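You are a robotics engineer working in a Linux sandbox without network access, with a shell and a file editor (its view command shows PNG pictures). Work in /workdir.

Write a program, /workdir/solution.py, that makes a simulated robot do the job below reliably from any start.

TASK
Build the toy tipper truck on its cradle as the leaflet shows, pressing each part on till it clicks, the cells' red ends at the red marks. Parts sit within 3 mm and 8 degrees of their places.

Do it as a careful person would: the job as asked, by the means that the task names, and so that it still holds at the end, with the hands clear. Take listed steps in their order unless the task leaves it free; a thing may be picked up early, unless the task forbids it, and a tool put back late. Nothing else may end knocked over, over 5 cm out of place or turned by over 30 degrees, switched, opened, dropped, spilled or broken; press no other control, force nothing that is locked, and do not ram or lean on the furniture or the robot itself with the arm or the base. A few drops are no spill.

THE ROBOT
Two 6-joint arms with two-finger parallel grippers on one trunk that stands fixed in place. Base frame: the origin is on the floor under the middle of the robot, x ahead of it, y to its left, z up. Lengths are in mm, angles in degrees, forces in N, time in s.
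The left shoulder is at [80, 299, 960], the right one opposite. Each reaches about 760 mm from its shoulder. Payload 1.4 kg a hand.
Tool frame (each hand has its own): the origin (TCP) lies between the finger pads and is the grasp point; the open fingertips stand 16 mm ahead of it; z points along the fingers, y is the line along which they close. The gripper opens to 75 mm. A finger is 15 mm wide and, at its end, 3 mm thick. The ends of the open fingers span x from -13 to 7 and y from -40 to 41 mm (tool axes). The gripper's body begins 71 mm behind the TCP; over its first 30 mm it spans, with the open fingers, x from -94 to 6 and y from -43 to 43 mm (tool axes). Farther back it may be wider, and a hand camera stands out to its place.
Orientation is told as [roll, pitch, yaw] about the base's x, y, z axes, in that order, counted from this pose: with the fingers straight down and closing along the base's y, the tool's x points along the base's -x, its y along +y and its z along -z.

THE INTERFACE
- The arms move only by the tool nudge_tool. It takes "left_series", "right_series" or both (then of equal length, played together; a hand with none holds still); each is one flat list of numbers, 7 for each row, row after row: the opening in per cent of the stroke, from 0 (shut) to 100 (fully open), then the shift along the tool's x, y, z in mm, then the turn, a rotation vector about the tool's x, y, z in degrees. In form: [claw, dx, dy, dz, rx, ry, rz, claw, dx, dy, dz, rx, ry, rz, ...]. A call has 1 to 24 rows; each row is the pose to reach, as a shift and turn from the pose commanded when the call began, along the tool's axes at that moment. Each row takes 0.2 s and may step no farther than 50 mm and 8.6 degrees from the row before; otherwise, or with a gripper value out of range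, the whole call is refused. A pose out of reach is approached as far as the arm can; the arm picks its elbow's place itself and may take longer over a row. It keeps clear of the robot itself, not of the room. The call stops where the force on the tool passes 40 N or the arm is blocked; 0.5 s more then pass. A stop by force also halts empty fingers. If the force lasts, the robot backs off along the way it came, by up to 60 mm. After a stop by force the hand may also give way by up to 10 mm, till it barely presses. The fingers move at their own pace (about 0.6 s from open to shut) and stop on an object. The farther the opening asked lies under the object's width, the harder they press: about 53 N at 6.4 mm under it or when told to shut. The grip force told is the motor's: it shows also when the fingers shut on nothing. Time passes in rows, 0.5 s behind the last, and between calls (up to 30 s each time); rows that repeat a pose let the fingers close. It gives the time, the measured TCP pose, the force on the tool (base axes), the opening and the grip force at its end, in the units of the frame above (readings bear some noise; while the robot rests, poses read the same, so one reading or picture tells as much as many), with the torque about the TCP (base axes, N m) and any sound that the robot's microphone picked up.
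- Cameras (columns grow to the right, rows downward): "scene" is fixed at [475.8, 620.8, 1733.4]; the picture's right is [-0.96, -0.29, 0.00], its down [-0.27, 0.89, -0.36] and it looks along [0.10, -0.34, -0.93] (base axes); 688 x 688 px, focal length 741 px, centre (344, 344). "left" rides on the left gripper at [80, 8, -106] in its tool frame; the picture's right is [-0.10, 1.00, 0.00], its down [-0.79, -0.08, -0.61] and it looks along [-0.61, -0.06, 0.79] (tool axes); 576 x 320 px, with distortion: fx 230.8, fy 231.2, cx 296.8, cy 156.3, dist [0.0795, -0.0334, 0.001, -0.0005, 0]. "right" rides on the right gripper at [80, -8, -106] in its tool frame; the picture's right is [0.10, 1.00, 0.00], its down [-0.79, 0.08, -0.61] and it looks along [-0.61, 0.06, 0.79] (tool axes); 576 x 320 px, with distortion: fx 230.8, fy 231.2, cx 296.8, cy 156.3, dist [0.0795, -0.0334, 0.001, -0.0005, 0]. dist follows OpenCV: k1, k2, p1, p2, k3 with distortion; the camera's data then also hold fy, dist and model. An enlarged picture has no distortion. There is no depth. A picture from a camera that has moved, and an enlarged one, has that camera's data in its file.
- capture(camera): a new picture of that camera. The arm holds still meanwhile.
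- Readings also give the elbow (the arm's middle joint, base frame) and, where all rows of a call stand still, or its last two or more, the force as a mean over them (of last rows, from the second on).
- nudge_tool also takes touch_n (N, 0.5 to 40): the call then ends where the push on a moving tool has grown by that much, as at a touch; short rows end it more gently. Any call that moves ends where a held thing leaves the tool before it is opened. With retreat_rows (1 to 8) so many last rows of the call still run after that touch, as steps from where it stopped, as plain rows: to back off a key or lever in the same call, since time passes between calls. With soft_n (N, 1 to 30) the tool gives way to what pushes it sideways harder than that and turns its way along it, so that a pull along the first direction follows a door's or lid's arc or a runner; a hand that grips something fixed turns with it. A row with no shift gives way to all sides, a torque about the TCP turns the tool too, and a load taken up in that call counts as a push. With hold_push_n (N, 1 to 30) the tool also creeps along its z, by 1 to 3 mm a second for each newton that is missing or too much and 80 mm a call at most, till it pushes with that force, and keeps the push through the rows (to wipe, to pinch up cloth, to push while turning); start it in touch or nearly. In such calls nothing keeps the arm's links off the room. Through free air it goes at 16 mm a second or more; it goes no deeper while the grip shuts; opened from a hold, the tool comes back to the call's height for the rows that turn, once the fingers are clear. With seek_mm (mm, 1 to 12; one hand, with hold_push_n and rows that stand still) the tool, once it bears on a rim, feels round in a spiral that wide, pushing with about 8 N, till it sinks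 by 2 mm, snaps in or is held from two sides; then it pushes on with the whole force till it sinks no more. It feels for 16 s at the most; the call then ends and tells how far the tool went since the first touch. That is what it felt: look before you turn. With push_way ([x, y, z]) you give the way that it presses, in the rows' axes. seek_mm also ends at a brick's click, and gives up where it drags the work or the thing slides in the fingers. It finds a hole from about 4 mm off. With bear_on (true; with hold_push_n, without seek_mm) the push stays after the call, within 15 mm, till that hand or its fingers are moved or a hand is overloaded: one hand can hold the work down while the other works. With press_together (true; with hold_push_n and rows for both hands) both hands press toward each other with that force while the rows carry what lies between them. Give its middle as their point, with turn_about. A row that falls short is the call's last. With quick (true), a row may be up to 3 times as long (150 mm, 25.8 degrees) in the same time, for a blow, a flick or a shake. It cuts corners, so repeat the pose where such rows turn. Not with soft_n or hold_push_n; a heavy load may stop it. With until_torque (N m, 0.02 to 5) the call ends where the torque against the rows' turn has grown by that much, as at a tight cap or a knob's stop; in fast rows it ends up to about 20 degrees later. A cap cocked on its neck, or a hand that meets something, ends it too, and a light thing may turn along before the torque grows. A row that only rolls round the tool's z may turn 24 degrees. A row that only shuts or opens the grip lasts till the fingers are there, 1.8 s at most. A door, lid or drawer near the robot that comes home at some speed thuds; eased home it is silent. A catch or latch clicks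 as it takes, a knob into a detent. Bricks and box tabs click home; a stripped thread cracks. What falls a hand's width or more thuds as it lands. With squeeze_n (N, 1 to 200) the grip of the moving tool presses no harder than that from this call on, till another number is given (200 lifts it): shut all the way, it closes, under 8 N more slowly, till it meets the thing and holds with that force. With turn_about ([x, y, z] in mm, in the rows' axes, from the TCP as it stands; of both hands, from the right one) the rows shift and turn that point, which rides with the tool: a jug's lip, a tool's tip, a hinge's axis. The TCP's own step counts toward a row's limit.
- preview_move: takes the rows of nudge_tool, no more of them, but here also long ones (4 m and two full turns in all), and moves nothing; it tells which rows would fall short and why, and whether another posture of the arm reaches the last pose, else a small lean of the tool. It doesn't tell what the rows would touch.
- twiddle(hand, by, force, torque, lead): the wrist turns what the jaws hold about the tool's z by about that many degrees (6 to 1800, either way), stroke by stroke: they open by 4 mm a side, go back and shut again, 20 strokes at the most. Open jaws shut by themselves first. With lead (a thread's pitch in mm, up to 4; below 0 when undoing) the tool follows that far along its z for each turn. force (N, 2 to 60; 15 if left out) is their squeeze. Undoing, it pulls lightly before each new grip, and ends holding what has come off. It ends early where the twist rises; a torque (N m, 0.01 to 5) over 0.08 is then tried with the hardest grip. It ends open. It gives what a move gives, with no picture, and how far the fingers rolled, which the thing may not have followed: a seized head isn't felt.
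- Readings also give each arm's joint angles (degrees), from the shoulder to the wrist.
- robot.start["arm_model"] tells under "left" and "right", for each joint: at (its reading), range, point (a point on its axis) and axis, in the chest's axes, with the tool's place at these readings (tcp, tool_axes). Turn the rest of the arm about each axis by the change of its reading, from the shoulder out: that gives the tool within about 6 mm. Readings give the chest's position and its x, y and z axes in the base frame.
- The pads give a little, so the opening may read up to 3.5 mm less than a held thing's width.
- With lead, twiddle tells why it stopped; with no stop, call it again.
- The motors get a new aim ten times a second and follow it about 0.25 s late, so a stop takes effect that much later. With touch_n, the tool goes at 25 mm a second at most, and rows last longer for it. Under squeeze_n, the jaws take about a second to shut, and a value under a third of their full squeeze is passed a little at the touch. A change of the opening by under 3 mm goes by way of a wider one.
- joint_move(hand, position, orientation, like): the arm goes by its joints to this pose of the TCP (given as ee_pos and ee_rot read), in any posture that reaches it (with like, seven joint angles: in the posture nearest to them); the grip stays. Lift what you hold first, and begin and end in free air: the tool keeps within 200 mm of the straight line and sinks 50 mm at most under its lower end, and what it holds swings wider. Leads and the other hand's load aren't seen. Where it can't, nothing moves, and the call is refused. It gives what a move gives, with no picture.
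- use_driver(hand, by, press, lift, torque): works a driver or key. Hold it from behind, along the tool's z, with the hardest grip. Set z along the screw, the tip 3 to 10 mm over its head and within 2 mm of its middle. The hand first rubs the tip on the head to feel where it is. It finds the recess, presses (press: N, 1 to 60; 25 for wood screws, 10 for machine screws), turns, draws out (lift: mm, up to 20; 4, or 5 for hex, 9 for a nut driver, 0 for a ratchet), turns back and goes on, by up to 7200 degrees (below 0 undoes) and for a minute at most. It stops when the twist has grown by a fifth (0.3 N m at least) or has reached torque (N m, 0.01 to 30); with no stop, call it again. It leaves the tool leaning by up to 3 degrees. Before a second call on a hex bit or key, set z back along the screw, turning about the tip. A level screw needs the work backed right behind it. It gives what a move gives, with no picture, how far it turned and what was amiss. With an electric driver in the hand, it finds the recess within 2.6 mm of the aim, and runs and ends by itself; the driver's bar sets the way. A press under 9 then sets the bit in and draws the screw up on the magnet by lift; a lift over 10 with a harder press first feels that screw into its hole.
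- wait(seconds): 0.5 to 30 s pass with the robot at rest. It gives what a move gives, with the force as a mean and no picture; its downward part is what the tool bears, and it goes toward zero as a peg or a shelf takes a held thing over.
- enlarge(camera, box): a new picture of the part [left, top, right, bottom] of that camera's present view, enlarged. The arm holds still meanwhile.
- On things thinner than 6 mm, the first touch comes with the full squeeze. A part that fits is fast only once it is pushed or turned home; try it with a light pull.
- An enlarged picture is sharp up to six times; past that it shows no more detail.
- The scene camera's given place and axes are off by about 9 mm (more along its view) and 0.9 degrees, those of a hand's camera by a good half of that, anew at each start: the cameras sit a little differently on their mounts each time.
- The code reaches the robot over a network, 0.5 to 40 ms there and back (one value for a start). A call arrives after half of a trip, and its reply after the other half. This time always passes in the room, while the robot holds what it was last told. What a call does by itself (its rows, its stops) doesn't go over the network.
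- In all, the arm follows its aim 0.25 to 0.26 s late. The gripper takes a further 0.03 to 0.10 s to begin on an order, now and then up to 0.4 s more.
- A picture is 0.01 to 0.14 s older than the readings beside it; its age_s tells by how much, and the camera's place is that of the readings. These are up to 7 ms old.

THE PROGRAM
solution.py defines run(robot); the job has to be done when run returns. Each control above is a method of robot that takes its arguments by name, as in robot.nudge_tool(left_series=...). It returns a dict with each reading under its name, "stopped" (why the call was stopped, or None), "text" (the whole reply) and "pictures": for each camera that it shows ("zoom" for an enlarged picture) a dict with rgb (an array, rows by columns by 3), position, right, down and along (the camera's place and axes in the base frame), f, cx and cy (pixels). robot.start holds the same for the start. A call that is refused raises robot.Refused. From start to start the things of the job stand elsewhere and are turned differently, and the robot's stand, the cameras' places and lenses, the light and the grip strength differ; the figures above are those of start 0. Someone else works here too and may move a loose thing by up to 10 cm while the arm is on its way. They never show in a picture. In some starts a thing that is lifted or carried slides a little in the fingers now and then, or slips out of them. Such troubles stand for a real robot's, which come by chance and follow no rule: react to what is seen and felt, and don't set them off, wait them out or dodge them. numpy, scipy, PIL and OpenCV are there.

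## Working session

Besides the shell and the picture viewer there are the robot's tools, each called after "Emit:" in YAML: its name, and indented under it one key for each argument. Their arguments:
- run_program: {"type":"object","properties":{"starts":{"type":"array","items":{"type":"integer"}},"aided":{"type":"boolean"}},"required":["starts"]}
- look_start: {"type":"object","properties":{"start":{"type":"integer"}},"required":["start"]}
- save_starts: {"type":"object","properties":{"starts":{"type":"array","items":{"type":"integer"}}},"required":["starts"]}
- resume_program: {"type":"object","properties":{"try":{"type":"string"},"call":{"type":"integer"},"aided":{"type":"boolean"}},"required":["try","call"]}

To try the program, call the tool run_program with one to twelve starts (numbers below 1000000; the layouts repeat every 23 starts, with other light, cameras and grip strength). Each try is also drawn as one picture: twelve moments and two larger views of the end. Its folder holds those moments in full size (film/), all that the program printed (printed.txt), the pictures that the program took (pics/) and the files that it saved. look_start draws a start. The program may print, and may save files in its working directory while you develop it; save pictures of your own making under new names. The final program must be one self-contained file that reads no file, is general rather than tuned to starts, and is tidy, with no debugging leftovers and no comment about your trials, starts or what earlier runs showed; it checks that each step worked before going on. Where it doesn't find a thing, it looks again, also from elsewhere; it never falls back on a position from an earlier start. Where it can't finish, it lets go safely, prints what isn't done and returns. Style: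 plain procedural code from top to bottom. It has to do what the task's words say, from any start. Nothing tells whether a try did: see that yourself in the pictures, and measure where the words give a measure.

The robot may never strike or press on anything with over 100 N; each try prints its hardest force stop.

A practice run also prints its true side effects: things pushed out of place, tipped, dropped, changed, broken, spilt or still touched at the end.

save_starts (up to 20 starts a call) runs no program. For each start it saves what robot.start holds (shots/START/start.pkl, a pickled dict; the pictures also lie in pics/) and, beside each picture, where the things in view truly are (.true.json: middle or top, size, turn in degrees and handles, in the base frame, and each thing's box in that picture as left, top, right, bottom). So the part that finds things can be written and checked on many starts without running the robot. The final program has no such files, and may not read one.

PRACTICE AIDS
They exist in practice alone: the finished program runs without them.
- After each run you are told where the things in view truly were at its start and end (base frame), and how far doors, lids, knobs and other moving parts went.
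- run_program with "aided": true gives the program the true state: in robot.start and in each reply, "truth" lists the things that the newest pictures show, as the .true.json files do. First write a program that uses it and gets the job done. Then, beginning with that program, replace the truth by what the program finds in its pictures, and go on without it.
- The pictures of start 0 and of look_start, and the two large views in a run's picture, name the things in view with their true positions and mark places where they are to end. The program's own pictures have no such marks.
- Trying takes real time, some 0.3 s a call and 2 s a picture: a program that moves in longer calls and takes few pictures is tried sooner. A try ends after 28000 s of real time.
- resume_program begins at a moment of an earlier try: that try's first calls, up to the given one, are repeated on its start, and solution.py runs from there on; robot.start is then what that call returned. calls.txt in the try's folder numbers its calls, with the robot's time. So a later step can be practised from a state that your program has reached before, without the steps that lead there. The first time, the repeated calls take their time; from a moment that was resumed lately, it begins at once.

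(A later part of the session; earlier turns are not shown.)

```bash
cd /workdir; cat src/8_job.py
```

```text
# ---------------------------------------------------------------- handling the parts

TRIES = 48
FORCES = (3, 6, 10, 14, 19)
ASIDE = np.array([(0, 0), (1.2, 0), (-1.2, 0), (0, 1.2), (0, -1.2), (2.5, 0), (-2.5, 0)])


def seat(on, place, depth, angle=0, spin=0, way=DOWN, tight=0, most=19, entry=((np.eye(4), (0, 0, 0)),)):
    """depth: how far the part goes in along its way; tight: how much of that it goes only when pressed;
    most: the greatest force; entry: the offsets from the seat that the part passes, and the forces there."""
    return SimpleNamespace(on=on, place=place, depth=depth, turned=turn(y=spin, z=angle), way=np.array(way, float),
                           tight=tight, most=most, entry=entry)


def seats_for(job, thing):
    """The free seats for a part, as the leaflet shows them. A wheel keeps to the side that it stood ready for."""
    name, on = thing.name, {part.name: part for part in truck(job)}
    chassis = on.get("chassis")
    low_end_first = [(shift(-3, 0, 4) @ turn(y=8), (0, 0, -1)), (shift(1, 0, 3) @ turn(y=8), (2, 0, -2)),
                     (shift(1, 0, 3) @ turn(y=8), (5, 0, -2)), (np.eye(4), (4, 0, -3))]
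    seats = dict(
        chassis=[seat(on["cradle"], (0, 0, 40), 7, most=6)],
        axle=[seat(chassis, (60, 0, 3), 10, angle, entry=[(shift(0.7), (0, 0, 0))]) for angle in (0, 180)],
        gearbox=[seat(chassis, (-62, 0, 3), 10)],
        cell=[seat(chassis, (10.5, y, 16), 7, angle, entry=low_end_first) for y, angle in ((-10.6, 0), (10.6, 180))],
        cover=[seat(chassis, (10.5, 0, 7), 10, angle, entry=[(shift(0.7), (0, 0, 0))]) for angle in (0, 180)],
        wheel=[seat(chassis, (x, 37 * side, 10), 10, 90 + 90 * side, spin, (0, -side, 0), tight=8, most=14)
               for x in (60, -62) for side, spin in ((-1, 0), (1, 0), (1, -7), (1, -14))],
        cab=[seat(chassis, (66, 0, 18), 7)],
        bed=[seat(chassis, (-30, 0, 28), 7)],
        beacon=[seat(on.get("cab"), (-5, 0, 50), 6, 125)])[name]
    seats = [s for s in seats if all(length((seat_pose(s) - t.pose)[:3, 3]) > 5 for t in truck(job) if t.name == name)]
    return [s for s in seats if name == "wheel" and thing.taken and s.way @ thing.home[:3, 1] > 0] or seats


def seat_under(thing, seats):
    """The seat that a part lies in, but for the last push."""
    for seat in seats:
        off = gap(seat_pose(seat), thing.pose)
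        if thing.name in AXES:
            axis = AXES[thing.name]
            off[3:] = np.degrees(seat_pose(seat)[:3, axis] - thing.pose[:3, axis])
        along, angle = (2, 2.5) if thing.name == "chassis" else (max(seat.tight, 4.5), 9)
        if length(np.cross(off[:3], seat.way)) < 2.5 and abs(off[:3] @ seat.way) < along and length(off[3:]) < angle:
            return seat
    return None


def find(job, thing):
    """The pose at which the hand's camera sees a loose thing. In the robot's plans the thing keeps its height,
    which is known better than the hand's. For what the truck hides, the scene camera's word is taken."""
    view = look(job, corners([thing], 14))
    lean = min(0.8 + 0.5 * np.degrees(length(turn(*lie_of(thing))[2, :3] - thing.pose[2, :3])), 4)
    yaw = 4 * (not on_end(thing.name, thing.pose))
    result = locate(job, view, thing, (6, 6, 2.5, lean, lean, yaw), shift(*middle_of(thing)))
    if result.share * min(result.count / 50, 1) < (0.25 if thing.name in ("chassis", "gearbox") else 0.33):
        if thing.sought and locate_hand(job, look(job, corners(truck(job)))):
            return thing.pose
        thing.lost = True
        raise Trouble(f"the {thing.name} isn't where it was")
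    seen = right_way_round(view, result.pose) if thing.name == "wheel" else result.pose
    thing.pose = shift(z=middle_of(thing)[2] - apply(seen, KINDS[thing.name].middle)[2]) @ seen
    return seen


def opening_for(job, thing, tool, width, spare):
    """An opening that is wider than a thing by so much, or by less where the fingers have no room."""
    while spare > 6 and clearance(tool[None], hand_skin(job, width + spare), others(job, thing))[0] < 1.5:
        spare -= 2
    return min(width + spare, STROKE)


def grasp(job, thing, grip, width, squeeze):
    """Close the fingers on a thing. Gives False where it lies so far off that the grip has to be chosen anew."""
    planned = thing.pose @ grip
    height = corners([thing])[:, 2].max() - apply(planned, [6.5, 0, 16])[2]
    jaws(job, opening_for(job, thing, planned, width, 16))
    travel(job, raised(job, line(job, planned, planned, None, 1)[0], height + 22))
    goal = find(job, thing) @ grip
    if abs(gap(goal, planned)).max() > 12:
        return False
    follow(job, line(job, shift(z=height + 14) @ goal, goal, job.joints, 6)[:1])
    allowed = 1.6 if thing.name == "beacon" else 2.6
    for _ in range(4):
        settle(job, goal, DOWN, 0.6 * allowed, 0.6 * allowed)
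        planned, goal = goal, find(job, thing) @ grip
        if abs(gap(goal, planned)).max() > 12:
            raise Trouble(f"the {thing.name} was moved")
        if length(gap(goal, tool_pose(job))[:3]) < allowed:
            break
    jaws(job, 0, squeeze_n=squeeze)
    thing.sought = False
    if not width - 4 < job.width < width + 3 or job.width < 0.6:
        raise Trouble(f"the fingers didn't close on the {thing.name}")
    if not thing.taken and length((thing.pose - thing.home)[:3, 3]) < 12:
        thing.home = thing.pose.copy()
    off = from_six(to_six(inv(tool_pose(job)) @ goal) * [1, 0, 1, 0, 1, 0])
    job.in_hand = off @ inv(grip if thing.name in AXES else squared(grip))
    job.held, job.held_width, thing.taken = thing, job.width, True
    return True


def look_at_held(job):
    job.held.pose = tool_pose(job) @ job.in_hand
    locate_held(job, look(job, corners([job.held], 8)))


def let_go(job, spare):
    """Ease off, open the fingers by up to so much, and lift the hand away."""
    opening = opening_for(job, job.held, tool_pose(job), job.width, spare)
    send(job, [job.joints])
    job.held = None
    jaws(job, opening)
    follow(job, [raised(job, job.joints, height) for height in (10, 20, 30, 40)])


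def press(job, goal, lead, force):
    joints = reach(job, goal, job.joints)[0]
    send(job, [joints + lead + push_lead(job, joints, np.array(force, float))], touching=True)


def go_in(job, start, goal, lead):
    send(job, line(job, start, goal, job.joints, 4) + lead, touching=True)


def set_down(job, seats, lie):
    """Put the held thing down in a lie, at a free place from which it can be taken on."""
    thing = job.held
    place = staging(job, thing, seats, lie, *present_grip(job))[1][0]
    approach(job, place @ inv(job.in_hand), -27 * DOWN)
    with suppress(Trouble):
        look_at_held(job)
    goal = place @ inv(job.in_hand)
    lead = settle(job, shift(z=9) @ goal, DOWN, 1.2, 3.5)
    go_in(job, shift(z=9) @ goal, goal, lead)
    press(job, goal, lead, 2 * DOWN)
    thing.pose = place.copy()
    let_go(job, 14)


def draw_near(job):
    """Slide the held thing over the table toward the arm."""
    toward = (apply(job.base, job.arm.points[0]) - job.held.pose[:3, 3]) * [1, 1, 0]
    step = shift(*50 * toward / length(toward))
    job.held.pose = step @ job.held.pose
    glide(job, shift(z=1.5) @ step @ tool_pose(job))
    let_go(job, 14)


def lift(job):
    """Lift the held thing. One that lies on the table is first drawn out from under what overhangs it."""
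    points = np.vstack([hand_skin(job, job.width), apply(job.in_hand, KINDS[job.held.name].skin)])
    way = np.array([shift(z=height) for height in range(1, 48, 3)]) @ tool_pose(job)

    def room(step):
        return clearance(step @ way, points, others(job, job.held), 3, [LEAFLET]).min() - 0.03 * length(step[:3, 3])

    if corners([job.held])[:, 2].min() < 3 and room(shift()) < 2:
        steps = [shift(*far * turn(z=angle)[:3, 0]) for far in (5, 10, 16, 24) for angle in range(0, 360, 45)]
        glide(job, max([shift()] + steps, key=room) @ way[1])
    follow(job, [raised(job, job.joints, 25)])


def take(job, thing, seats):
    """Pick a loose thing up. Gives the lie to set it down in, where it can't go to a seat in this grip."""
    grip, width, lie = choose_grip(job, thing, seats)
    by_the_tips = lie and out_of_reach(job, thing)
    on_its_rod = thing.name == "wheel" and seat_under(thing, seats)
    if grasp(job, thing, grip, width, 6 if by_the_tips else 15 if lie and thing.name == "beacon" else 50):
        if by_the_tips:
            draw_near(job)
        elif not on_its_rod:
            lift(job)
            with suppress(Trouble):
                look_at_held(job)
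    return None if on_its_rod else lie


def present_grip(job):
    return inv(job.in_hand)[None], np.array([job.held_width])


def offer(job, seat, aside):
    """Bring the held part to just before its seat, by eye. Gives that tool pose and the lead that met it."""
    def before(distance):
        return shift(*aside - seat.way * (seat.depth + distance)) @ seat_pose(seat, seat.entry[0][0]) @ inv(job.in_hand)

    if length(gap(before(5), tool_pose(job))[:3]) > 16:
        approach(job, before(5), -7 * seat.way - 9 * DOWN)
        locate_truck(job, look(job, corners(truck(job))))
    lead = None
    for allowed in (0, 1.1, 1.4, 1.8, 99):
        near = corners([job.held], 8)
        view = look(job, np.vstack([near, apply(seat_pose(seat) @ inv(job.held.pose), near)]))
        locate_held(job, view)
        locate_truck(job, view)
        if rate_seats(job, job.held, [seat], *present_grip(job))[0, 0] < -1.5:
            raise Trouble(f"the {job.held.name} lies badly in the fingers")
        miss = gap(before(5), tool_pose(job))
        if length(np.cross(miss[:3], seat.way)) < allowed and length(miss[3:]) < 2 * allowed:
            break
        lead = settle(job, before(5), seat.way, 0.8, 3.5)
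    return before(5), lead


def insert(job, seat, misses):
    """Put the held part in its seat. After misses it aims a little aside, mostly along the line of sight,
    where the eye judges worst. Gives the tool pose at which the part is home, and the lead of the commands."""
    sight = (seat_pose(seat) @ inv(job.in_hand) @ job.eye - seat_pose(seat))[:3, 3]
    across = np.cross(sight, seat.way) / length(np.cross(sight, seat.way))
    aside = ASIDE[misses] @ np.array([np.cross(seat.way, across), across])
    start, lead = offer(job, seat, aside)
    goals = [shift(*aside) @ seat_pose(seat, offset) @ inv(job.in_hand) for offset, _ in seat.entry]
    go_in(job, start, shift(*-seat.tight * seat.way) @ goals[0], lead)
    for goal, (_, force) in zip(goals, seat.entry):
        if any(force):
            press(job, goal, lead, force)
    return goals[-1], lead


def press_home(job, seat, goal, lead):
    """Press the held part on, harder and harder, till it clicks or proves to bear on something else.
    The hand is kept from creeping up, which would lift the truck."""
    lower = 0
    for force in FORCES:
        miss = gap(goal, tool_pose(job))[:3]
        left = miss @ seat.way
        if job.clicked or force > seat.most or (force > 6 and left > (2.5 if seat.tight else seat.depth + 1)):
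            break
        lower += 0.7 * min(miss[2], 0) * bool(seat.tight)
        press(job, shift(*[0, 0, lower] - seat.way * max(left - 1.5, 0)) @ goal, lead, force * (seat.way + 0.1 * DOWN))


def how_far_out(job, seat):
    """How far the held part, as the picture shows it, stands off its seat."""
    view, hand = look(job, corners([job.held], 25)), shift(*tool_pose(job)[:3, 3])
    locate_held(job, view)
    seen = fit([(joined(truck(job)), block(job, view, truck(job)))], np.eye(4), (4, 4, 4, 1.2, 1.2, 1.2), hand)
    return length((job.held.pose - seen.pose @ seat_pose(seat))[:3, 3])


def withdraw(job, seat):
    glide(job, shift(*-seat.way * (seat.depth + 10)) @ seat_pose(seat) @ inv(job.in_hand))


def put_in(job, seat, misses):
    """Try once to seat the held part. It stays in the hand if it has missed."""
    thing = job.held
    if seat.tight and seat_under(thing, [seat]):
        press_home(job, seat, shift(*seat.depth * seat.way) @ tool_pose(job), np.zeros(6))
    else:
        press_home(job, seat, *insert(job, seat, misses))
    if not job.clicked and how_far_out(job, seat) > (6 if seat.tight else 3):
        return withdraw(job, seat)
    thing.pose = seat_pose(seat)
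    let_go(job, 10)
    if not job.clicked:
        review(job, thing)


def poke(job, thing):
    """Press on the top of a part that lies in its seat, with the shut fingertips."""
    place = apply(thing.pose, dict(cab=(-15, 0, 50), bed=(0, 0, 9.4)).get(thing.name, (0, 0, KINDS[thing.name].high[2])))
    tools = np.array([hand_pose(place, azimuth, tilt) for azimuth in range(90, 181, 30) for tilt in range(20, 60, 10)])
    marks = rate(job, None, shift(z=4) @ tools, np.zeros(len(tools)), 0, DOWN, 19)
    goal = tools[(marks - 3 * length(tools[:, :2, 2])).argmax()]
    jaws(job, 0)
    approach(job, goal, -24 * DOWN)
    lead = settle(job, shift(z=7) @ goal, DOWN, 1.5, 3.5)
    go_in(job, shift(z=7) @ goal, goal, lead)
    for force in FORCES:
        if not job.clicked:
            press(job, goal, lead, force * DOWN)
    let_go(job, 0)
    if not job.clicked:
        review(job, thing)


def review(job, thing):
    """See how a part lies that was let go on the truck."""
    jaws(job, STROKE)
    locate_truck(job, look(job, corners(truck(job) + [thing])))
    result = locate(job, look(job, corners([thing], 15)), thing, freedom(thing.name, 3, 3))
    thing.pose, thing.lost = result.pose, result.share < 0.25


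def recover(job, seats):
    """After trouble: free the hand and lift it, and trust less in what is known of it."""
    job.doubt[:6, :6] += 0.2 ** 2 * np.eye(6)
    if job.clicked or not job.held:
        job.held, job.opening = None, min(job.width + 10, STROKE)
        send(job, [job.joints])
    for seat in seats:
        if job.held and length((seat_pose(seat) - tool_pose(job) @ job.in_hand)[:3, 3]) < seat.depth + 2:
            with suppress(Trouble):
                withdraw(job, seat)
    follow(job, [raised(job, job.joints, height) for height in (15, 30, 45)])
    jump(job, job.joints)


def mount(job, thing):
    """Fit one part to the truck: step by step as it lies, with as many tries as it takes, within reason."""
    note_table(job, thing)
    job.clicked, lie, misses, troubles, troubled, poked = False, None, 0, 0, False, False
    for _ in range(TRIES):
        seats = seats_for(job, thing)
        try:
            if troubled or (job.clicked and job.held):
                troubled = False
                recover(job, seats)
            elif job.clicked:
                seat = min(seats, key=lambda seat: length((seat_pose(seat) - thing.pose)[:3, 3]))
                thing.pose, thing.lost, thing.fitted = seat_pose(seat), False, True
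            elif thing.lost:
                seek(job, thing, seats)
                if thing.lost:
                    break
            elif job.held:
                marks = rate_seats(job, thing, seats, *present_grip(job))[:, 0]
                if lie or marks.max() < -1.5 or misses >= len(ASIDE) or troubles > 2:
                    set_down(job, seats, lie or UPRIGHT)
                else:
                    put_in(job, seat_under(thing, seats) or seats[marks.argmax()], misses)
                    misses += 1
            elif seat_under(thing, seats) and thing.name == "chassis":
                thing.fitted = True
            elif seat_under(thing, seats) and thing.name != "wheel" and not poked:
                poked = True
                poke(job, thing)
            else:
                misses, troubles, poked = 0, 0, False
                lie = take(job, thing, seats)
        except (Trouble, job.robot.Refused) as trouble:
            print(f"{thing.name}: {trouble}")
            troubles, troubled = troubles + 1, True
        if thing.fitted:
            return
    raise Trouble(f"the {thing.name} can't be {'found' if thing.lost else 'fitted'}")
```

```bash
cd /workdir; cat src/5_look.py src/6_plan.py
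```

```text
# ---------------------------------------------------------------- looking

BODY = box(-94, 8, -65, 65, -120, -60)


def joined(things):
    return shape([apply(thing.pose, solid) for thing in things for solid in KINDS[thing.name].form.solids])


def middle_of(thing):
    return apply(thing.pose, KINDS[thing.name].middle)


def truck(job):
    return [thing for thing in job.things if thing.fitted]


def hand_shape(width):
    return shape(finger_solids(width) + carriage_solids(width) + [BODY])


def look(job, points, camera="left"):
    """An enlarged picture that takes in these points, and what hides things in it."""
    lens, tool = job.robot.start["pictures"][camera], tool_pose(job)
    pose, least = (tool @ job.eye, 0.3) if camera == "left" else (job.scene, 0.2)
    size = np.array(lens["rgb"].shape[1::-1])
    local = apply(inv(pose), points)
    pixels = ([lens["cx"], lens["cy"]] + 1.03 * lens["f"] * local[:, :2] / local[:, 2:].clip(20)).clip(0, size)
    half = size * np.clip(((np.ptp(pixels, axis=0) + 30) / size).max(), least, 1) / 2
    middle = ((pixels.min(0) + pixels.max(0)) / 2).clip(half, size - half)
    frame = np.r_[middle - half, middle + half].round().astype(int).tolist()
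    reply = job.robot.enlarge(camera=camera, box=frame)
    listen(job, reply)
    view = make_view(reply["pictures"]["zoom"], job.balance[camera])
    view.pose = pose
    if job.held:
        job.held.pose = tool @ job.in_hand
    view.hand = (hand_shape(job.width), tool)
    return block(job, view, [])


def block(job, view, leave_out):
    """The view with the hand and all things but these as what may hide something."""
    view.blockers = [view.hand] + [(KINDS[thing.name].form, thing.pose) for thing in others(job, *leave_out)]
    return view


def others(job, *things):
    return [thing for thing in job.things if not thing.lost and all(thing is not t for t in things)]


def calibrate_eye(job):
    """Find how the camera sits on the hand from how the fingers show in it."""
    sights = []
    for opening in (STROKE, 45, 22):
        jaws(job, opening)
        view = look(job, apply(tool_pose(job), box(-10, 10, -opening / 2 - 8, opening / 2 + 8, -25, 22)))
        view.pose, view.blockers = job.eye, []
        sights.append((shape(finger_solids(job.width)), view))
    result = fit(sights, np.eye(4), (7, 5, 7, 0.4, 0.4, 0.4))
    if result.share > 0.3:
        job.eye = inv(result.pose) @ job.eye
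    return result.share > 0.3


def locate_hand(job, view):
    """Correct the arm's errors by how the cradle and the truck show in a view (a Kalman step)."""
    tool = tool_pose(job)
    pivot = shift(*tool[:3, 3])
    job.doubt += np.diag(np.r_[np.full(6, 0.1), np.zeros(12)] ** 2)
    rates = np.transpose([gap(tool, tool_pose(job, errors=job.errors + 0.01 * e)) / 0.01 for e in np.eye(18)])
    spread = np.linalg.cholesky(rates @ job.doubt @ rates.T)
    result = fit([(joined(truck(job)), block(job, view, truck(job)))], np.eye(4), spread, pivot)
    if result.share < 0.22:
        return False
    gain = job.doubt @ rates.T @ inv(spread).T
    job.errors = job.errors + gain @ result.state
    job.doubt -= gain @ (np.eye(6) - inv(result.information)) @ gain.T
    view.pose, view.hand = tool_pose(job) @ job.eye, (view.hand[0], tool_pose(job))
    if job.held:
        job.held.pose[:] = tool_pose(job) @ job.in_hand
    return True


def corners(things, margin=0):
    """The corners of boxes round things."""
    return np.vstack([apply(t.pose, box(*np.c_[KINDS[t.name].low - margin, KINDS[t.name].high + margin].ravel()))
                      for t in things])


def locate_truck(job, view):
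    """Correct the arm's errors, and follow the truck through the play that it has in the cradle."""
    if not locate_hand(job, view):
        raise Trouble("the truck doesn't show as it should")
    parts = truck(job)[1:]
    if parts:
        result = fit([(joined(parts), block(job, view, parts))], np.eye(4), (0.5, 0.5, 0, 0, 0, 0.3), parts[0].pose)
        for part in parts:
            part.pose[:] = result.pose @ part.pose


def locate(job, view, thing, spread, pivot=None):
    return fit([(KINDS[thing.name].form, block(job, view, [thing]))], thing.pose, spread, pivot)


def locate_held(job, view):
    """Find how the held thing lies between the fingers; it may have slid or turned there."""
    pads = tool_pose(job) @ shift(z=8)
    askew = 10 if job.held.name == "beacon" else 1.5
    kept, slid = (locate(job, view, job.held, spread, pads)
                  for spread in ((0.6, 0.4, 0.6, 0.5, 0.8, 0.5), (4, 0.8, 4, askew, 9, askew)))
    result = slid if slid.share > kept.share + 0.08 else kept
    if result.share < 0.22:
        result = locate(job, view, job.held, (8, 1, 8, askew, 20, askew), pads)
    if result.share < 0.22:
        raise Trouble(f"the {job.held.name} doesn't show in the fingers")
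    job.held.pose[:] = result.pose
    job.in_hand = inv(tool_pose(job)) @ result.pose


def right_way_round(view, pose):
    """A wheel's pose, turned round if need be: its hole is darker than the face round it, its hub is lighter."""
    side = np.sign(apply(inv(pose), view.pose[:3, 3])[1])
    rings = (round_bar(1, (0, 0), *((8 * side, r) for r in radii)) for radii in ((0, 0.6, 1.2), (5, 7, 9, 10.5)))
    middle, face = (np.percentile(view.rgb[cells_of(view, project(view, apply(pose, ring)))][:, :2].mean(1), 15)
                    for ring in rings)
    return pose if (middle < 0.95 * face) == (side > 0) else pose @ turn(z=180)


# ---------------------------------------------------------------- keeping clear

FINGER_SKIN = np.vstack([skin(finger_solids(0)[:1], 3), skin(finger_solids(0)[1:2], 7), skin(carriage_solids(0)[:1], 14)])
BODY_SKIN = skin([BODY, box(-80, -10, -35, 35, -200, -120)], 16)
CAMERA_SKIN = skin([box(-13, 13, -13, 13, -27, 0)], 7)
TABLE = np.array([0, 0, 1, 0])
LEAFLET = np.array([0, -0.866, 0.5, 54])  # the plane that the leaflet leans behind


def hand_skin(job, width):
    finger = FINGER_SKIN + [0, width / 2, 0]
    return np.vstack([finger, finger * [1, -1, 1], BODY_SKIN, apply(job.eye, CAMERA_SKIN)])


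def clearance(tools, points, things, most=20, planes=(TABLE, LEAFLET)):
    """For each tool pose, how far points that ride on the tool keep from table, leaflet and things."""
    least = np.full(len(tools), float(most))
    for plane in planes:
        local = plane @ tools
        least = np.minimum(least, (local[:, :3] @ points.T).min(1) + local[:, 3])
    for thing in things:
        form = KINDS[thing.name].form
        middle = (form.corners.min(0) + form.corners.max(0)) / 2
        radius = length(form.corners - middle).max() + most
        poses = inv(thing.pose) @ tools
        centres = apply(inv(poses), [middle])[:, 0]
        pose, point = np.nonzero((centres ** 2).sum(1)[:, None] - 2 * centres @ points.T + (points ** 2).sum(1) < radius ** 2)
        local = np.einsum("nij,nj->ni", poses[pose, :3, :3], points[point]) + poses[pose, :3, 3]
        np.minimum.at(least, pose, distance(local, form, most))
    return least


def raised(job, joints, height):
    """Joint angles that have the tool higher, and leaning more if they must."""
    for lean in (0, 6, 12, 20, 30):
        tool = tool_pose(job, joints)
        axis = np.cross(tool[:3, 3] - apply(job.base, job.arm.points[0]), [0, 0, 1])
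        goal = shift(*tool[:3, 3] + [0, 0, height]) @ from_six(np.r_[0, 0, 0, lean * axis / length(axis)]) @ shift(*-tool[:3, 3]) @ tool
        higher, room = reach(job, goal, joints)
        if room > 1:
            return higher
    return joints - [0, height / 9, 0, 0, 0, 0]


def travel(job, goal):
    """Go to joint angles, by as low a way as keeps the hand and what it holds clear of everything."""
    points = hand_skin(job, job.width)
    if job.held:
        points = np.vstack([points, apply(job.in_hand, KINDS[job.held.name].skin)])
    heights = (0, 30, 60, 100, 150)
    ups, downs = ([raised(job, joints, h) if h else joints for h in heights] for joints in (job.joints, goal))
    ways = []
    for up, down in sorted(np.ndindex(5, 5), key=sum):
        corners = [job.joints, ups[up], downs[down], goal]
        legs = [np.linspace(a, b, int(length((b - a) * [10, 9, 7, 4, 4, 2]) / 18) + 2)[1:]
                for a, b in zip(corners, corners[1:]) if abs(a - b).max() > 0.01]
        tools = tool_pose(job, np.vstack([job.joints] + legs))
        clear = clearance(tools, points, others(job, job.held))
        wanted = np.minimum(16, np.minimum(*(clear[k] - 3 + 0.2 * length((tools - tools[k])[:, :3, 3]) for k in (0, -1))))
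        ways.append(((clear - wanted).min(), legs))
        if ways[-1][0] >= 0:
            break
    for leg in max(ways, key=lambda way: way[0])[1]:
        follow(job, np.vstack([leg[1:-1:2], leg[-1]]))
    jump(job, job.joints)


def approach(job, goal, offset):
    """Travel to a tool pose shifted by an offset, or by as much of it as the arm reaches."""
    travel(job, line(job, shift(*offset) @ goal, goal, None, 2)[0])


def hand_pose(anchor, azimuth, tilt, roll=0):
    """The tool pose that has the fingertips' lower corner at the anchor. The fingers lean from straight down
    by tilt toward the azimuth, and that plane is rolled about the azimuth's line."""
    return shift(*anchor) @ turn(z=azimuth) @ turn(x=roll) @ turn(y=180 - tilt) @ shift(-6.5, 0, -16)


def grips(name, far=False):
    """Ways to hold a kind of thing: the tool's poses in its frame, the widths between the pads and demerits.
    With far, also those that reach farthest and serve only to fetch it nearer."""
    def ways(width, anchors, azimuths, tilts, best, twist=0, roll=0, demerit=0.0):
        return [(turn(z=azimuth) @ hand_pose((-back, side, height), twist, tilt, roll), width,
                 demerit + abs(tilt - best) / 25 + (twist + roll) / 20 + k / 5)
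                for k, (back, side, height) in enumerate(anchors) for azimuth in azimuths for tilt in tilts]

    if name == "chassis":
        found = (ways(54, [(50, 0, 8)], [180], range(10, 55, 4), 24)
                 + ways(54, [(10, 0, 6)], [0], range(0, 49, 4), 20, demerit=1))
    elif name == "axle":
        found = ways(30, [(6, 0, 8.5)], [0, 180], range(20, 53, 4), 28)
    elif name == "gearbox":
        found = (ways(26, [(-1, 0, 12.5), (3, 0, 12.5)], [180], range(0, 57, 4), 36)
                 + ways(26, [(6, 0, 12.5)], [0], range(0, 49, 4), 20))
    elif name == "cell":
        found = ways(14, [(5, 0, -3.5)], [0, 180], range(-12, 49, 4), 24)
    elif name == "cover":
        found = ways(54, [(6, 0, 9)], [0, 180], range(10, 59, 4), 30)
    elif name == "wheel":
        found = (ways(44, [(4, 0, -5), (0, 0, -5), (-3, 0, -5)], [90, -90], range(16, 57, 4), 30)
                 + ways(44, [(-5.5, 0, -5), (-8, 0, -5)], [90, -90], range(40, 57, 4), 40, demerit=0.6))
    elif name == "cab":
        found = (ways(52, [(4, 0, 30)], [180, 0], range(10, 67, 4), 34)
                 + ways(52, [(16, 0, 30)], [180], range(50, 67, 2), 34))
    elif name == "bed":
        found = ways(58, [(0, 0, 14), (20, 0, 16), (40, 0, 22)], [180], range(10, 63, 4), 34)
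        found += far * ways(3, [(39, 27.5, 33)], [180], range(40, 69, 2), 40, demerit=1)
        for twist in far * (0, 12, 24):
            found += ways(3, [(6, -59.5, 33)], [90], range(40, 69, 2), 40, twist=twist, demerit=1)
    else:
        found = ways(16, [(3, 0, 4)], range(-45, 46, 15), range(12, 53, 4), 28)
        for roll, back, height in far * ((0, 3, 6), (0, 0, 7.5), (12, 0, 7.5), (18, 0, 7.5), (24, 0, 7.5), (29, 0, 8)):
            found += ways(16, [(back, 0, height)], [-0.8 * roll], np.arange(50, 59, 0.5), 28, roll=roll, demerit=1 - back / 5)
    return [np.array(column) for column in zip(*found)]


def grips_all_round(name, pose):
    """Ways to hold a thing that lies anyhow, told as by grips: from all sides that have the fingers point down."""
    spins = range(-60, 91, 30) if on_end(name, pose) else [0]
    found = []
    for axis, width, place in HANDLES[name]:
        for spin, sense, depth in product(spins, (0, 180), (5, 1) if name in AXES else (5, 1, -3.5)):
            handle = spun(name, spin) @ shift(*place) @ turn(z=sense + 90 * (axis == 0))
            ways = (handle @ turn(y=angle) @ shift(z=depth - 16) for angle in range(0, 360, 3))
            found += [(way, width, (5 - depth) / 6 + abs(spin) / 200) for way in ways
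                      if -0.68 < -(pose @ way)[2, 0] < 0.82 and (pose @ way)[2, 2] < -0.56]
    return [np.array(column) for column in zip(*found)]


def squared(grip):
    """A grip as it is once the pads have turned flat faces square to themselves."""
    pad, across = apply(grip, [3, 0, 10]), grip[:3, 1]
    return shift(*pad) @ from_six(np.r_[0, 0, 0, np.degrees(np.cross(across, across.round()))]) @ shift(*-pad) @ grip


def rate(job, thing, tools, widths, spare, way=DOWN, force=0):
    """A mark in mm for how well the hand can hold a thing at these tool poses, having come along a way."""
    joints, room = reach(job, tools)
    for k in np.flatnonzero(room > 0) if force else ():
        pushing = joints[k] + push_lead(job, joints[k], force * way)
        room[k] = min(room[k], (pushing - job.arm.limits[0]).min(), (job.arm.limits[1] - pushing).min())
    before, room_before = reach(job, shift(*-18 * way) @ tools, joints)
    elbow = np.minimum(joints, before)[:, 2]  # a nearly straight arm moves coarsely
    marks = np.min([room, room_before + 3, (elbow - 21) / 8], 0).clip(max=8)
    for width in set(widths):
        points = hand_skin(job, min(width + spare, STROKE))
        for back in (0, 14):
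            some = np.flatnonzero((widths == width) & (marks > -4))
            clear = clearance(shift(*-back * way) @ tools[some], points, others(job, thing), 8)
            marks[some] = np.minimum(marks[some], clear)
    return marks


def merit(*marks):
    """One figure for several marks: the least counts most, and little is gained past 3 mm."""
    return np.minimum(np.min(np.broadcast_arrays(*marks), 0), 3) + 0.05 * sum(marks)


def seat_pose(seat, offset=np.eye(4)):
    """Where a part is to be; an offset is taken about its origin, along the axes of what it sits on."""
    return seat.on.pose @ shift(*seat.place) @ offset @ seat.turned


def rate_seats(job, thing, seats, poses, widths):
    """A mark for each seat and each grip."""
    return np.array([rate(job, thing, seat_pose(seat) @ poses, widths, 3, seat.way, seat.most) for seat in seats])


def table_room(job, tools, widths):
    """How far the hand keeps from the table at tool poses."""
    return clearance(tools, hand_skin(job, min(widths.max() + 12, STROKE)), [], 8, [TABLE])


def resting_places(job, thing, lie):
    """Free places to set a thing down in a lie, and their demerits: spots on the table where parts lay,
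    and the holders of its kind."""
    known = [other for other in job.things if other.name in PARTS and other.home is not None]
    spots = [middle_of(new_thing(other.name, other.home))[:2] for other in known if not KINDS[other.name].rest]
    spots.sort(key=lambda spot: length(spot - apply(job.base, job.arm.points[0])[:2]))
    places = [shift(*spot) @ turn(z=angle) @ lying(thing.name, lie) for spot in spots[:4] for angle in range(0, 360, 12)]
    held = KINDS[thing.name].rest and lie == UPRIGHT
    holders = [other.home @ turn(z=angle) for other in known if held and other.name == thing.name for angle in (0, 180)]
    demerits = np.r_[np.full(len(places), 2.0 * bool(held)), np.zeros(len(holders))]
    places = np.array(places + holders)
    obstacles = [other for other in others(job, thing) if other.name != "holder"]
    free = clearance(places, KINDS[thing.name].skin, obstacles, 12, [LEAFLET])
    return places[free >= free.max() - 3], demerits[free >= free.max() - 3]


def onward(job, thing, seats, lie):
    """The grips that take a thing on from a lie, as grips tells them, and marks for them where they lead:
    at a seat, or on the table in a better lie."""
    if lie == UPRIGHT:
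        poses, widths, demerits = grips(thing.name)
        return poses, widths, demerits, rate_seats(job, thing, seats, poses, widths).max(0)
    poses, widths, demerits = grips_all_round(thing.name, lying(thing.name, lie))
    marks = np.max([table_room(job, lying(thing.name, better) @ poses, widths)
                    for better in better_lies(thing.name, lie)], 0)
    return poses, widths, demerits, np.minimum(marks, table_room(job, lying(thing.name, lie) @ poses, widths))


def staging(job, thing, seats, lie, poses, widths):
    """For each of these grips, the merit and the pose of the best place to set the thing down in a lie,
    from where it can be taken on."""
    next_poses, next_widths, demerits, marks = onward(job, thing, seats, lie)
    places, drawbacks = resting_places(job, thing, lie)
    again = np.max([merit(rate(job, thing, places @ next_poses[k], next_widths[[k] * len(places)], 12), marks[k])
                    - demerits[k] for k in np.argsort(demerits - merit(marks))[:4]], 0) - drawbacks
    places, again = (values[np.argsort(-again)[:480 // len(poses)]] for values in (places, again))
    merits = np.array([again + merit(rate(job, thing, places @ pose, np.full(len(places), width), 12))
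                       for pose, width in zip(poses, widths)])
    return merits.max(1), places[merits.argmax(1)]


def out_of_reach(job, thing):
    """Whether it is the beacon, standing so far off that only the fingertips get to it."""
    far = length((thing.pose[:3, 3] - apply(job.base, job.arm.points[0]))[:2]) > 640
    return far and thing.name == "beacon" and lie_of(thing) == UPRIGHT


def choose_grip(job, thing, seats):
    """The best grip for a thing where it lies, and its width. Unless it serves at a seat, also the lie
    in which it is to set the thing down first."""
    lie = lie_of(thing)
    if lie == UPRIGHT:
        poses, widths, demerits, seated = onward(job, thing, seats, lie)
        here = rate(job, thing, thing.pose @ poses, widths, 8)
        direct = merit(here, seated) - demerits
        best = direct.argmax()
        good = thing.taken or direct[best] > (merit(8, seated) - demerits).max() - 2
        if good and min(here[best], seated[best]) > 0.5:
            return poses[best], widths[best], None
        poses, widths, demerits = grips(thing.name, far=True)
        here = rate(job, thing, thing.pose @ poses, widths, 8)
        if out_of_reach(job, thing) and here.max() > -2:
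            return poses[(merit(here) - demerits).argmax()], widths[0], lie
    if lie != UPRIGHT or (here.max() < 0.5 and thing.taken):
        poses, widths, demerits = grips_all_round(thing.name, thing.pose)
        here = rate(job, None, thing.pose @ poses, widths, 8)
    for aim in better_lies(thing.name, lie) + [lie]:
        marks = np.minimum(here, table_room(job, lying(thing.name, aim) @ poses, widths))
        if marks.max() > (-2 if aim == lie else 1):
            some = np.flatnonzero(marks > min(marks.max() - 0.7, 3))
            some = some[np.argsort(demerits[some], kind="stable")][:48]
            some = some[::len(some) // 12 + 1]
            later = staging(job, thing, seats, aim, poses[some], widths[some])[0]
            best = some[(merit(here[some]) - 0.5 * demerits[some] + later).argmax()]
            if aim == lie or later.max() > 1.5:
                return poses[best], widths[best], aim
    raise Trouble(f"the hand can't get at the {thing.name}")
```

```bash
cd /workdir; cat src/7_survey.py src/9_run.py
```

```text
# ---------------------------------------------------------------- finding the things on the table

TABLE_HEIGHTS = (750, 800, 700, 850, 650)
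WORK_AREA = np.mgrid[-380:351:4, -260:81:4, 0:1].reshape(3, -1).T
WIDE_AREA = np.mgrid[-400:421:3, -290:141:3, 0:1].reshape(3, -1).T
PLAINEST_FIRST = ("cell", "bed", "cab", "cover", "beacon", "axle", "chassis", "wheel", "gearbox")
ASIDE_OF_TABLE = shift(150, 520, 1000) @ turn(z=60) @ turn(y=180)


def new_thing(name, pose=None):
    """A thing of the job. Without a pose it counts as lost till it is found."""
    return SimpleNamespace(name=name, pose=pose, home=pose, lost=pose is None, fitted=False, taken=False,
                           sought=False)


def balance_colours(job, view, camera):
    spots = np.array([spot for _, spot in KINDS["cradle"].spots])
    shown = spots[in_sight(view, spots, [view.hand])]
    if len(shown):
        job.balance[camera] = CRADLE_COLOUR / np.median(view.rgb[cells_of(view, project(view, shown))], 0).clip(60)


def find_cradle(job):
    """Find the cradle with the scene camera and make its frame the one that places are told in."""
    view = make_view(job.robot.capture(camera="scene")["pictures"]["scene"])
    places = np.mgrid[150:900:5, -500:1000:5, 0:1].reshape(3, -1).T
    places = places[length(places[:, :2] - job.arm.points[0, :2]) < 780]
    found = (pose for height in TABLE_HEIGHTS
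             for score, pose in detect_upright(view, "cradle", places + [0, 0, height], 1) if score > 1.12)
    pose, job.scene = next(found, None), view.pose
    if pose is None:
        raise Trouble("the cradle doesn't show")
    if apply(inv(pose), job.arm.points[0])[1] > 0:
        pose = pose @ turn(z=180)
    view = look(job, corners([new_thing("cradle", pose)], 40), "scene")
    sight = apply(inv(pose), view.pose[:3, 3])
    spread = np.diag([3.0, 3, 0, 0, 0, 2])
    spread[:3, 2] = 25 * sight / length(sight)
    job.base = inv(fit([(KINDS["cradle"].form, view)], pose, spread[:, [0, 1, 2, 5]]).pose)
    job.scene = view.pose = job.base @ view.pose
    view.hand = (view.hand[0], tool_pose(job))
    balance_colours(job, view, "scene")
    job.things[0].pose, job.things[0].lost, job.things[0].fitted = np.eye(4), False, True


def best_way_round(view, name, pose, spread):
    """Fit a thing as it is thought to lie and turned round: the best score of edges and colours, and that pose."""
    middle = shift(*KINDS[name].middle)
    angles = dict(cover=(0, 90), cab=(0, 90, 180, 270), wheel=(0,)).get(name, range(0, KINDS[name].period, 180))
    fits = [fit([(KINDS[name].form, view)], pose @ middle @ turn(z=angle) @ inv(middle), spread) for angle in angles]
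    score, pose = max(((f.share + colour_share(view, KINDS[name], f.pose), f.pose) for f in fits), key=lambda pair: pair[0])
    return score, right_way_round(view, pose) if name == "wheel" else pose


def bearing(job, place):
    """The direction from the shoulder to a place."""
    x, y, _ = place - apply(job.base, job.arm.points[0])
    return np.degrees(np.arctan2(y, x))


def facing_out(job, name, pose):
    """A pose, spun to suit the arm if it is that of a round thing whose axis stands upright."""
    if not on_end(name, pose):
        return pose
    x, y, _ = pose[:3, HANDLES[name][0][0]]
    return pose @ spun(name, (bearing(job, pose[:3, 3]) + 90 - np.degrees(np.arctan2(y, x))) * pose[2, AXES[name]].round())


def note_pose(job, thing, pose):
    """Take a thing as found. Where it is found first is its home."""
    thing.pose, thing.lost = facing_out(job, thing.name, pose), False
    if thing.home is None:
        thing.home = thing.pose.copy()


def spot(job, view, camera, thing):
    """Look for a lost thing in a view of the table, and make sure of it in a closer one."""
    places = WORK_AREA + [0, 0, KINDS[thing.name].rest]
    for other in (other for other in others(job) if other.name != "holder"):
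        local, size = apply(inv(other.pose), places), KINDS[other.name]
        places = places[((local < size.low - 6) | (local > size.high + 6))[:, :2].any(1)]
    best, found = 1.0, None
    for _, pose in detect_upright(block(job, view, []), thing.name, places, 3):
        close = look(job, corners([new_thing(thing.name, pose)], 20), camera)
        score, pose = best_way_round(close, thing.name, pose, (2, 2, 0, 0, 0, 3 * (KINDS[thing.name].period > 1)))
        best, found = (score, pose) if score > best else (best, found)
        if best > 1.2:
            break
    if found is not None:
        note_pose(job, thing, found)


def spot_lost(job, camera):
    view = look(job, WORK_AREA, camera)
    for thing in sorted((t for t in job.things if t.lost), key=lambda t: PLAINEST_FIRST.index(t.name)):
        spot(job, view, camera, thing)


def step_aside(job):
    travel(job, solve(job.arm, ASIDE_OF_TABLE, job.joints)[0])


def survey(job):
    """Find the lost things: with the scene camera, and failing that with the hand's, from several places."""
    step_aside(job)
    spot_lost(job, "scene")
    for anchor, azimuth, tilt in (((30, -190, 130), 110, 5), ((-110, -130, 130), 150, 25), ((200, -130, 130), 90, 0)):
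        if any(thing.lost for thing in job.things):
            travel(job, reach(job, hand_pose(anchor, azimuth, tilt))[0])
            spot_lost(job, "left")


def note_table(job, thing):
    """Keep a picture of the table with a thing blotted out, to tell later where that thing has got to."""
    step_aside(job)
    view = look(job, WIDE_AREA, "scene")
    job.before = view.rgb.astype(np.float32)
    if not thing.lost:
        cv2.fillConvexPoly(job.before, cv2.convexHull(project(view, corners([thing])).astype(np.int32)), (-99,) * 3)


def changes(job, view):
    """Masks of the largest patches in which a view differs from the picture that was kept."""
    gain = np.median((view.rgb + 1.0) / (job.before.clip(0) + 1))
    difference = abs(cv2.GaussianBlur(view.rgb - gain * job.before, (0, 0), 1)).max(2)
    mask = cv2.morphologyEx(np.uint8(difference > 9 + 3 * np.median(difference)), cv2.MORPH_OPEN, np.ones((3, 3)))
    count, labels = cv2.connectedComponents(cv2.dilate(mask, np.ones((13, 13))))
    patches = [mask * (labels == label) for label in range(1, count)]
    return sorted((patch for patch in patches if patch.sum() > 30), key=lambda patch: -int(patch.sum()))[:4]


def look_at_change(job, view, patch):
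    """A close view of a patch of change, with no edges but those in it."""
    pixels = np.argwhere(patch)[:, ::-1]
    rays = np.c_[(np.vstack([pixels.min(0) - 10, pixels.max(0) + 10]) - view.centre) / view.f, np.ones(2)]
    close = look(job, apply(view.pose, 1000 * rays), "scene")
    scale = close.f / view.f
    mask = cv2.warpAffine(patch, np.c_[scale * np.eye(2), close.centre - scale * (view.centre - 0.5)], close.size)
    close.maps["change"] = mask > 0
    inside = cv2.dilate(mask, np.ones((int(6 * scale),) * 2))[cells_of(close, close.places)] > 0
    set_edges(close, close.places[inside], close.angles[inside], close.strengths[inside])
    return close


def relief(job):
    """A function that tells how high the known things reach at places on the table."""
    def cells(points):
        return tuple(np.moveaxis(points[..., :2] / 2 + 350, -1, 0).astype(int).clip(0, 699))

    tops = np.zeros((700, 700))
    for other in others(job):
        points = apply(other.pose, skin(KINDS[other.name].form.solids, 1.5))
        np.maximum.at(tops, cells(points), points[:, 2])
    return lambda points: tops[cells(points)]


def come_to_rest(ground, body, places):
    """Places for the middle of a body of points, each brought to the height at which it rests on the ground."""
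    return np.c_[places[:, :2], (ground(places[:, None] + 0.85 * body) - body[:, 2]).max(1)]


def fallen_poses(view, name, ground):
    """Turns that a fallen thing may have, each with the places near a change where it would rest on the ground."""
    floor = WIDE_AREA + ground(WIDE_AREA)[:, None] * [0, 0, 1]
    area = WIDE_AREA[np.any([shows(view, "change", floor + [0, 0, height]) for height in (7, 16, 28, 44)], 0)]
    leaning = dict(cell=[(0, y) for y in range(-24, 25, 12)], wheel=[(x, 0) for x in range(0, 91, 15)])
    points = np.random.default_rng(0).permutation(KINDS[name].skin)[:200]
    for lie in leaning.get(name, [UPRIGHT] + LIES.get(name, [])):
        for angle in range(0, 1 if on_end(name, turn(*lie)) else 360, 12):
            turned = turn(z=angle) @ turn(*lie) @ shift(*-KINDS[name].middle)
            yield turned, come_to_rest(ground, apply(turned, points), area)


def likely_poses(thing, seats, ground):
    """Where a lost thing is apt to be: in a seat, or straight under the place where it was last."""
    poses = [shift(*-2 * seat.way) @ seat_pose(seat) for seat in seats]
    if thing.pose is not None:
        middle = middle_of(thing)
        place = come_to_rest(ground, apply(thing.pose, KINDS[thing.name].skin) - middle, middle[None])[0]
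        poses.append(shift(*place - middle) @ thing.pose)
    return poses


def fit_fallen(job, view, name, pose, ground, spread):
    """The score and the pose of a fit that lets a thing lean. What nearly lies flat on the table is made to,
    and what leans on nothing or lies in the leaflet scores less."""
    sort = KINDS[name]
    axes = np.diag(np.array(freedom(name, 0, 7), float))
    axes[:3, :3] = pose[:3, :3].T * spread
    result = fit([(sort.form, view)], pose, axes[:, axes.any(0)], pose @ shift(*sort.middle))
    score = result.share * result.count / (result.count + 50) + 0.6 * colour_share(view, fallen(name), result.pose)
    thing = new_thing(name, result.pose)
    flat, middle = lying(name, lie_of(thing)), middle_of(thing)
    flat = turn(z=heading(thing.pose @ inv(flat))) @ flat
    floor = ground(middle + 0.7 * apply(flat, sort.skin)).max()
    height = floor + apply(flat, sort.middle)[2]
    score -= 0.3 * (clearance(thing.pose[None], sort.skin, [], 0, [LEAFLET])[0] < -24)
    if floor < 8 and length(gap(thing.pose, flat)[3:]) < 9 and abs(height - middle[2]) < 10:
        sight = view.pose[:3, 3] - middle
        x, y, _ = middle + sight * (height - middle[2]) / sight[2]
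        return score + 0.06, shift(x, y, floor) @ flat
    return score - 0.25 * (clearance(thing.pose[None], sort.skin, others(job), 6, [LEAFLET])[0] > 5), thing.pose


def spot_fallen(job, view, thing, ground, poses):
    """Scored poses, from the best down, for a thing that lies about at one of these in a view of a change."""
    poses = [pose for pose in poses if shows(view, "change", apply(pose, KINDS[thing.name].skin)).mean() > 0.1]
    return sorted((fit_fallen(job, view, thing.name, pose, ground, (3, 3, 1.5)) for pose in poses),
                  key=lambda result: -result[0])


def look_over(job, points):
    """Go to where the hand's camera sees the most of these points, and give its view from there."""
    middle = points.mean(0)
    ways = np.array(list(product((55, 85, 115), (-40, 0, 40), (-30, 0, 30), (-15, 5, 25, 45))))
    tools = np.array([shift(*middle) @ turn(z=bearing(job, middle) + aside) @ hand_pose((ahead, 0, height), 0, tilt)
                      for height, aside, ahead, tilt in ways])
    marks = rate(job, None, tools, np.full(len(tools), STROKE), 0).clip(max=4) - length(ways - [55, 0, 0, 15]) / 300
    view = make_view(job.robot.start["pictures"]["left"])
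    for k in np.flatnonzero(marks > 0):
        view.pose, view.hand = tools[k] @ job.eye, (hand_shape(STROKE), tools[k])
        marks[k] += 3 * len(in_sight(view, points, block(job, view, []).blockers)) / len(points)
    jaws(job, STROKE)
    travel(job, reach(job, tools[marks.argmax()])[0])
    locate_hand(job, look(job, corners(truck(job))))
    view = look(job, np.vstack([points + way for way in 20 * np.vstack([np.eye(3), -np.eye(3)])]))
    view.maps["change"] = np.ones(view.rgb.shape[:2], bool)
    return view


def make_sure(job, close, thing, ground, guesses):
    """The best score and pose for a thing by both cameras, once the scene camera has made its guesses."""
    view = look_over(job, np.vstack([apply(pose, KINDS[thing.name].skin[::5]) for _, pose in guesses[:8]]))
    more = detect(view, fallen(thing.name), fallen_poses(close, thing.name, ground), 8, 0.3)
    results = []
    for score, pose in guesses[:8] + spot_fallen(job, close, thing, ground, more)[:6]:
        second, seen = fit_fallen(job, view, thing.name, pose, ground, (4, 4, 4))
        results.append((score + second, seen, view) if second > 0.6 else (score + 0.6, pose, close))
    score, pose, view = max(results, key=lambda result: result[0])
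    return score, right_way_round(view, pose) if thing.name == "wheel" else pose


def seek(job, thing, seats):
    """Find a thing that fell or was moved: among what has changed on the table, or else anywhere."""
    step_aside(job)
    view, ground, finds = look(job, WIDE_AREA, "scene"), relief(job), []
    for patch in changes(job, view):
        close = look_at_change(job, view, patch)
        if len(close.places) > 30:
            poses = detect(close, fallen(thing.name), fallen_poses(close, thing.name, ground), 10, 0.3)
            guesses = spot_fallen(job, close, thing, ground, poses + likely_poses(thing, seats, ground))
            finds += [(close, guesses)] * bool(guesses and guesses[0][0] > 0.55)
    best, found = 1.3, None
    for close, guesses in sorted(finds, key=lambda find: -find[1][0][0]):
        if best < 1.75:
            score, pose = make_sure(job, close, thing, ground, guesses)
            best, found = (score, pose) if score > best else (best, found)
    if found is None:
        return survey(job)
    note_pose(job, thing, found)
    thing.sought = True


def find_hand(job):
    """Learn how the hand truly stands by looking at the cradle from several sides."""
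    seen = 0
    for anchor, azimuth, tilt in (((30, -65, 150), 115, 15), ((0, -10, 110), 110, 25),
                                  ((-30, 0, 110), 180, 35), ((40, -30, 100), 75, 40)):
        travel(job, reach(job, hand_pose(anchor, azimuth, tilt))[0])
        view = look(job, corners(truck(job), 10 if seen else 60))
        if locate_hand(job, view):
            if not seen and len(truck(job)) == 1:
                balance_colours(job, view, "left")
            seen += 1
    if seen < 2:
        raise Trouble("the hand's camera doesn't see the cradle")
# ---------------------------------------------------------------- the job


def make_job(robot):
    """All that is known of the arm, the cameras and the things, as it stands at the start."""
    doubt = np.r_[1, 1.5, 1.5, 1.5, 1.5, 1.5, 15, 15, 18, 0.3, 0.3, 1.2, 2, 2, 2, 0.5, 0.5, 0.5]
    job = SimpleNamespace(robot=robot, arm=make_arm(robot.start, "left"), base=np.eye(4), errors=np.zeros(18),
                          doubt=np.diag(doubt ** 2), opening=STROKE, held=None, clicked=False,
                          balance=dict(scene=1, left=1), things=[new_thing(name) for name in ["cradle"] + PARTS])
    take_readings(job, robot.start)
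    job.command = job.joints
    job.eye = inv(tool_pose(job)) @ make_view(robot.start["pictures"]["left"]).pose
    return job


def get_ready(job):
    """Take the hands out of the scene camera's way, find the things, and learn the hand's errors."""
    job.robot.joint_move(hand="right", position=[260, -250, 1020], orientation=[0, 0, 0],
                         like=job.robot.start["right_joint angles"])
    jump(job, solve(job.arm, ASIDE_OF_TABLE, job.joints)[0])
    find_cradle(job)
    spot_lost(job, "scene")
    for tilt in (40, 30, 50):
        travel(job, reach(job, hand_pose((20, -10, 150), 90, tilt))[0])
        if calibrate_eye(job):
            break
    find_hand(job)
    if any(thing.lost for thing in job.things):
        survey(job)
    job.things += [new_thing("holder", shift(*thing.pose[:2, 3])) for thing in others(job) if KINDS[thing.name].rest]


def build_truck(job):
    for name in PARTS:
        loose = [thing for thing in job.things if thing.name == name and not thing.fitted]
        if loose:
            mount(job, min(loose, key=lambda thing: np.inf if thing.lost else thing.pose[:2, 3] @ [0.1, 1]))


def leave(job):
    """Put down what the hand still holds, and take the hand away."""
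    if job.held:
        seats = seats_for(job, job.held)
        recover(job, seats)
        if job.held:
            set_down(job, seats, lie_of(job.held))
    if truck(job):
        step_aside(job)


def run(robot):
    job = make_job(robot)
    for steps in ((get_ready, build_truck), (leave,)):
        try:
            for step in steps:
                step(job)
        except (Trouble, robot.Refused) as trouble:
            print(trouble)
    left = [thing.name for thing in job.things if thing.name in PARTS and not thing.fitted]
    print("Not fitted: " + ", ".join(left) if left else "The truck is built.")
```

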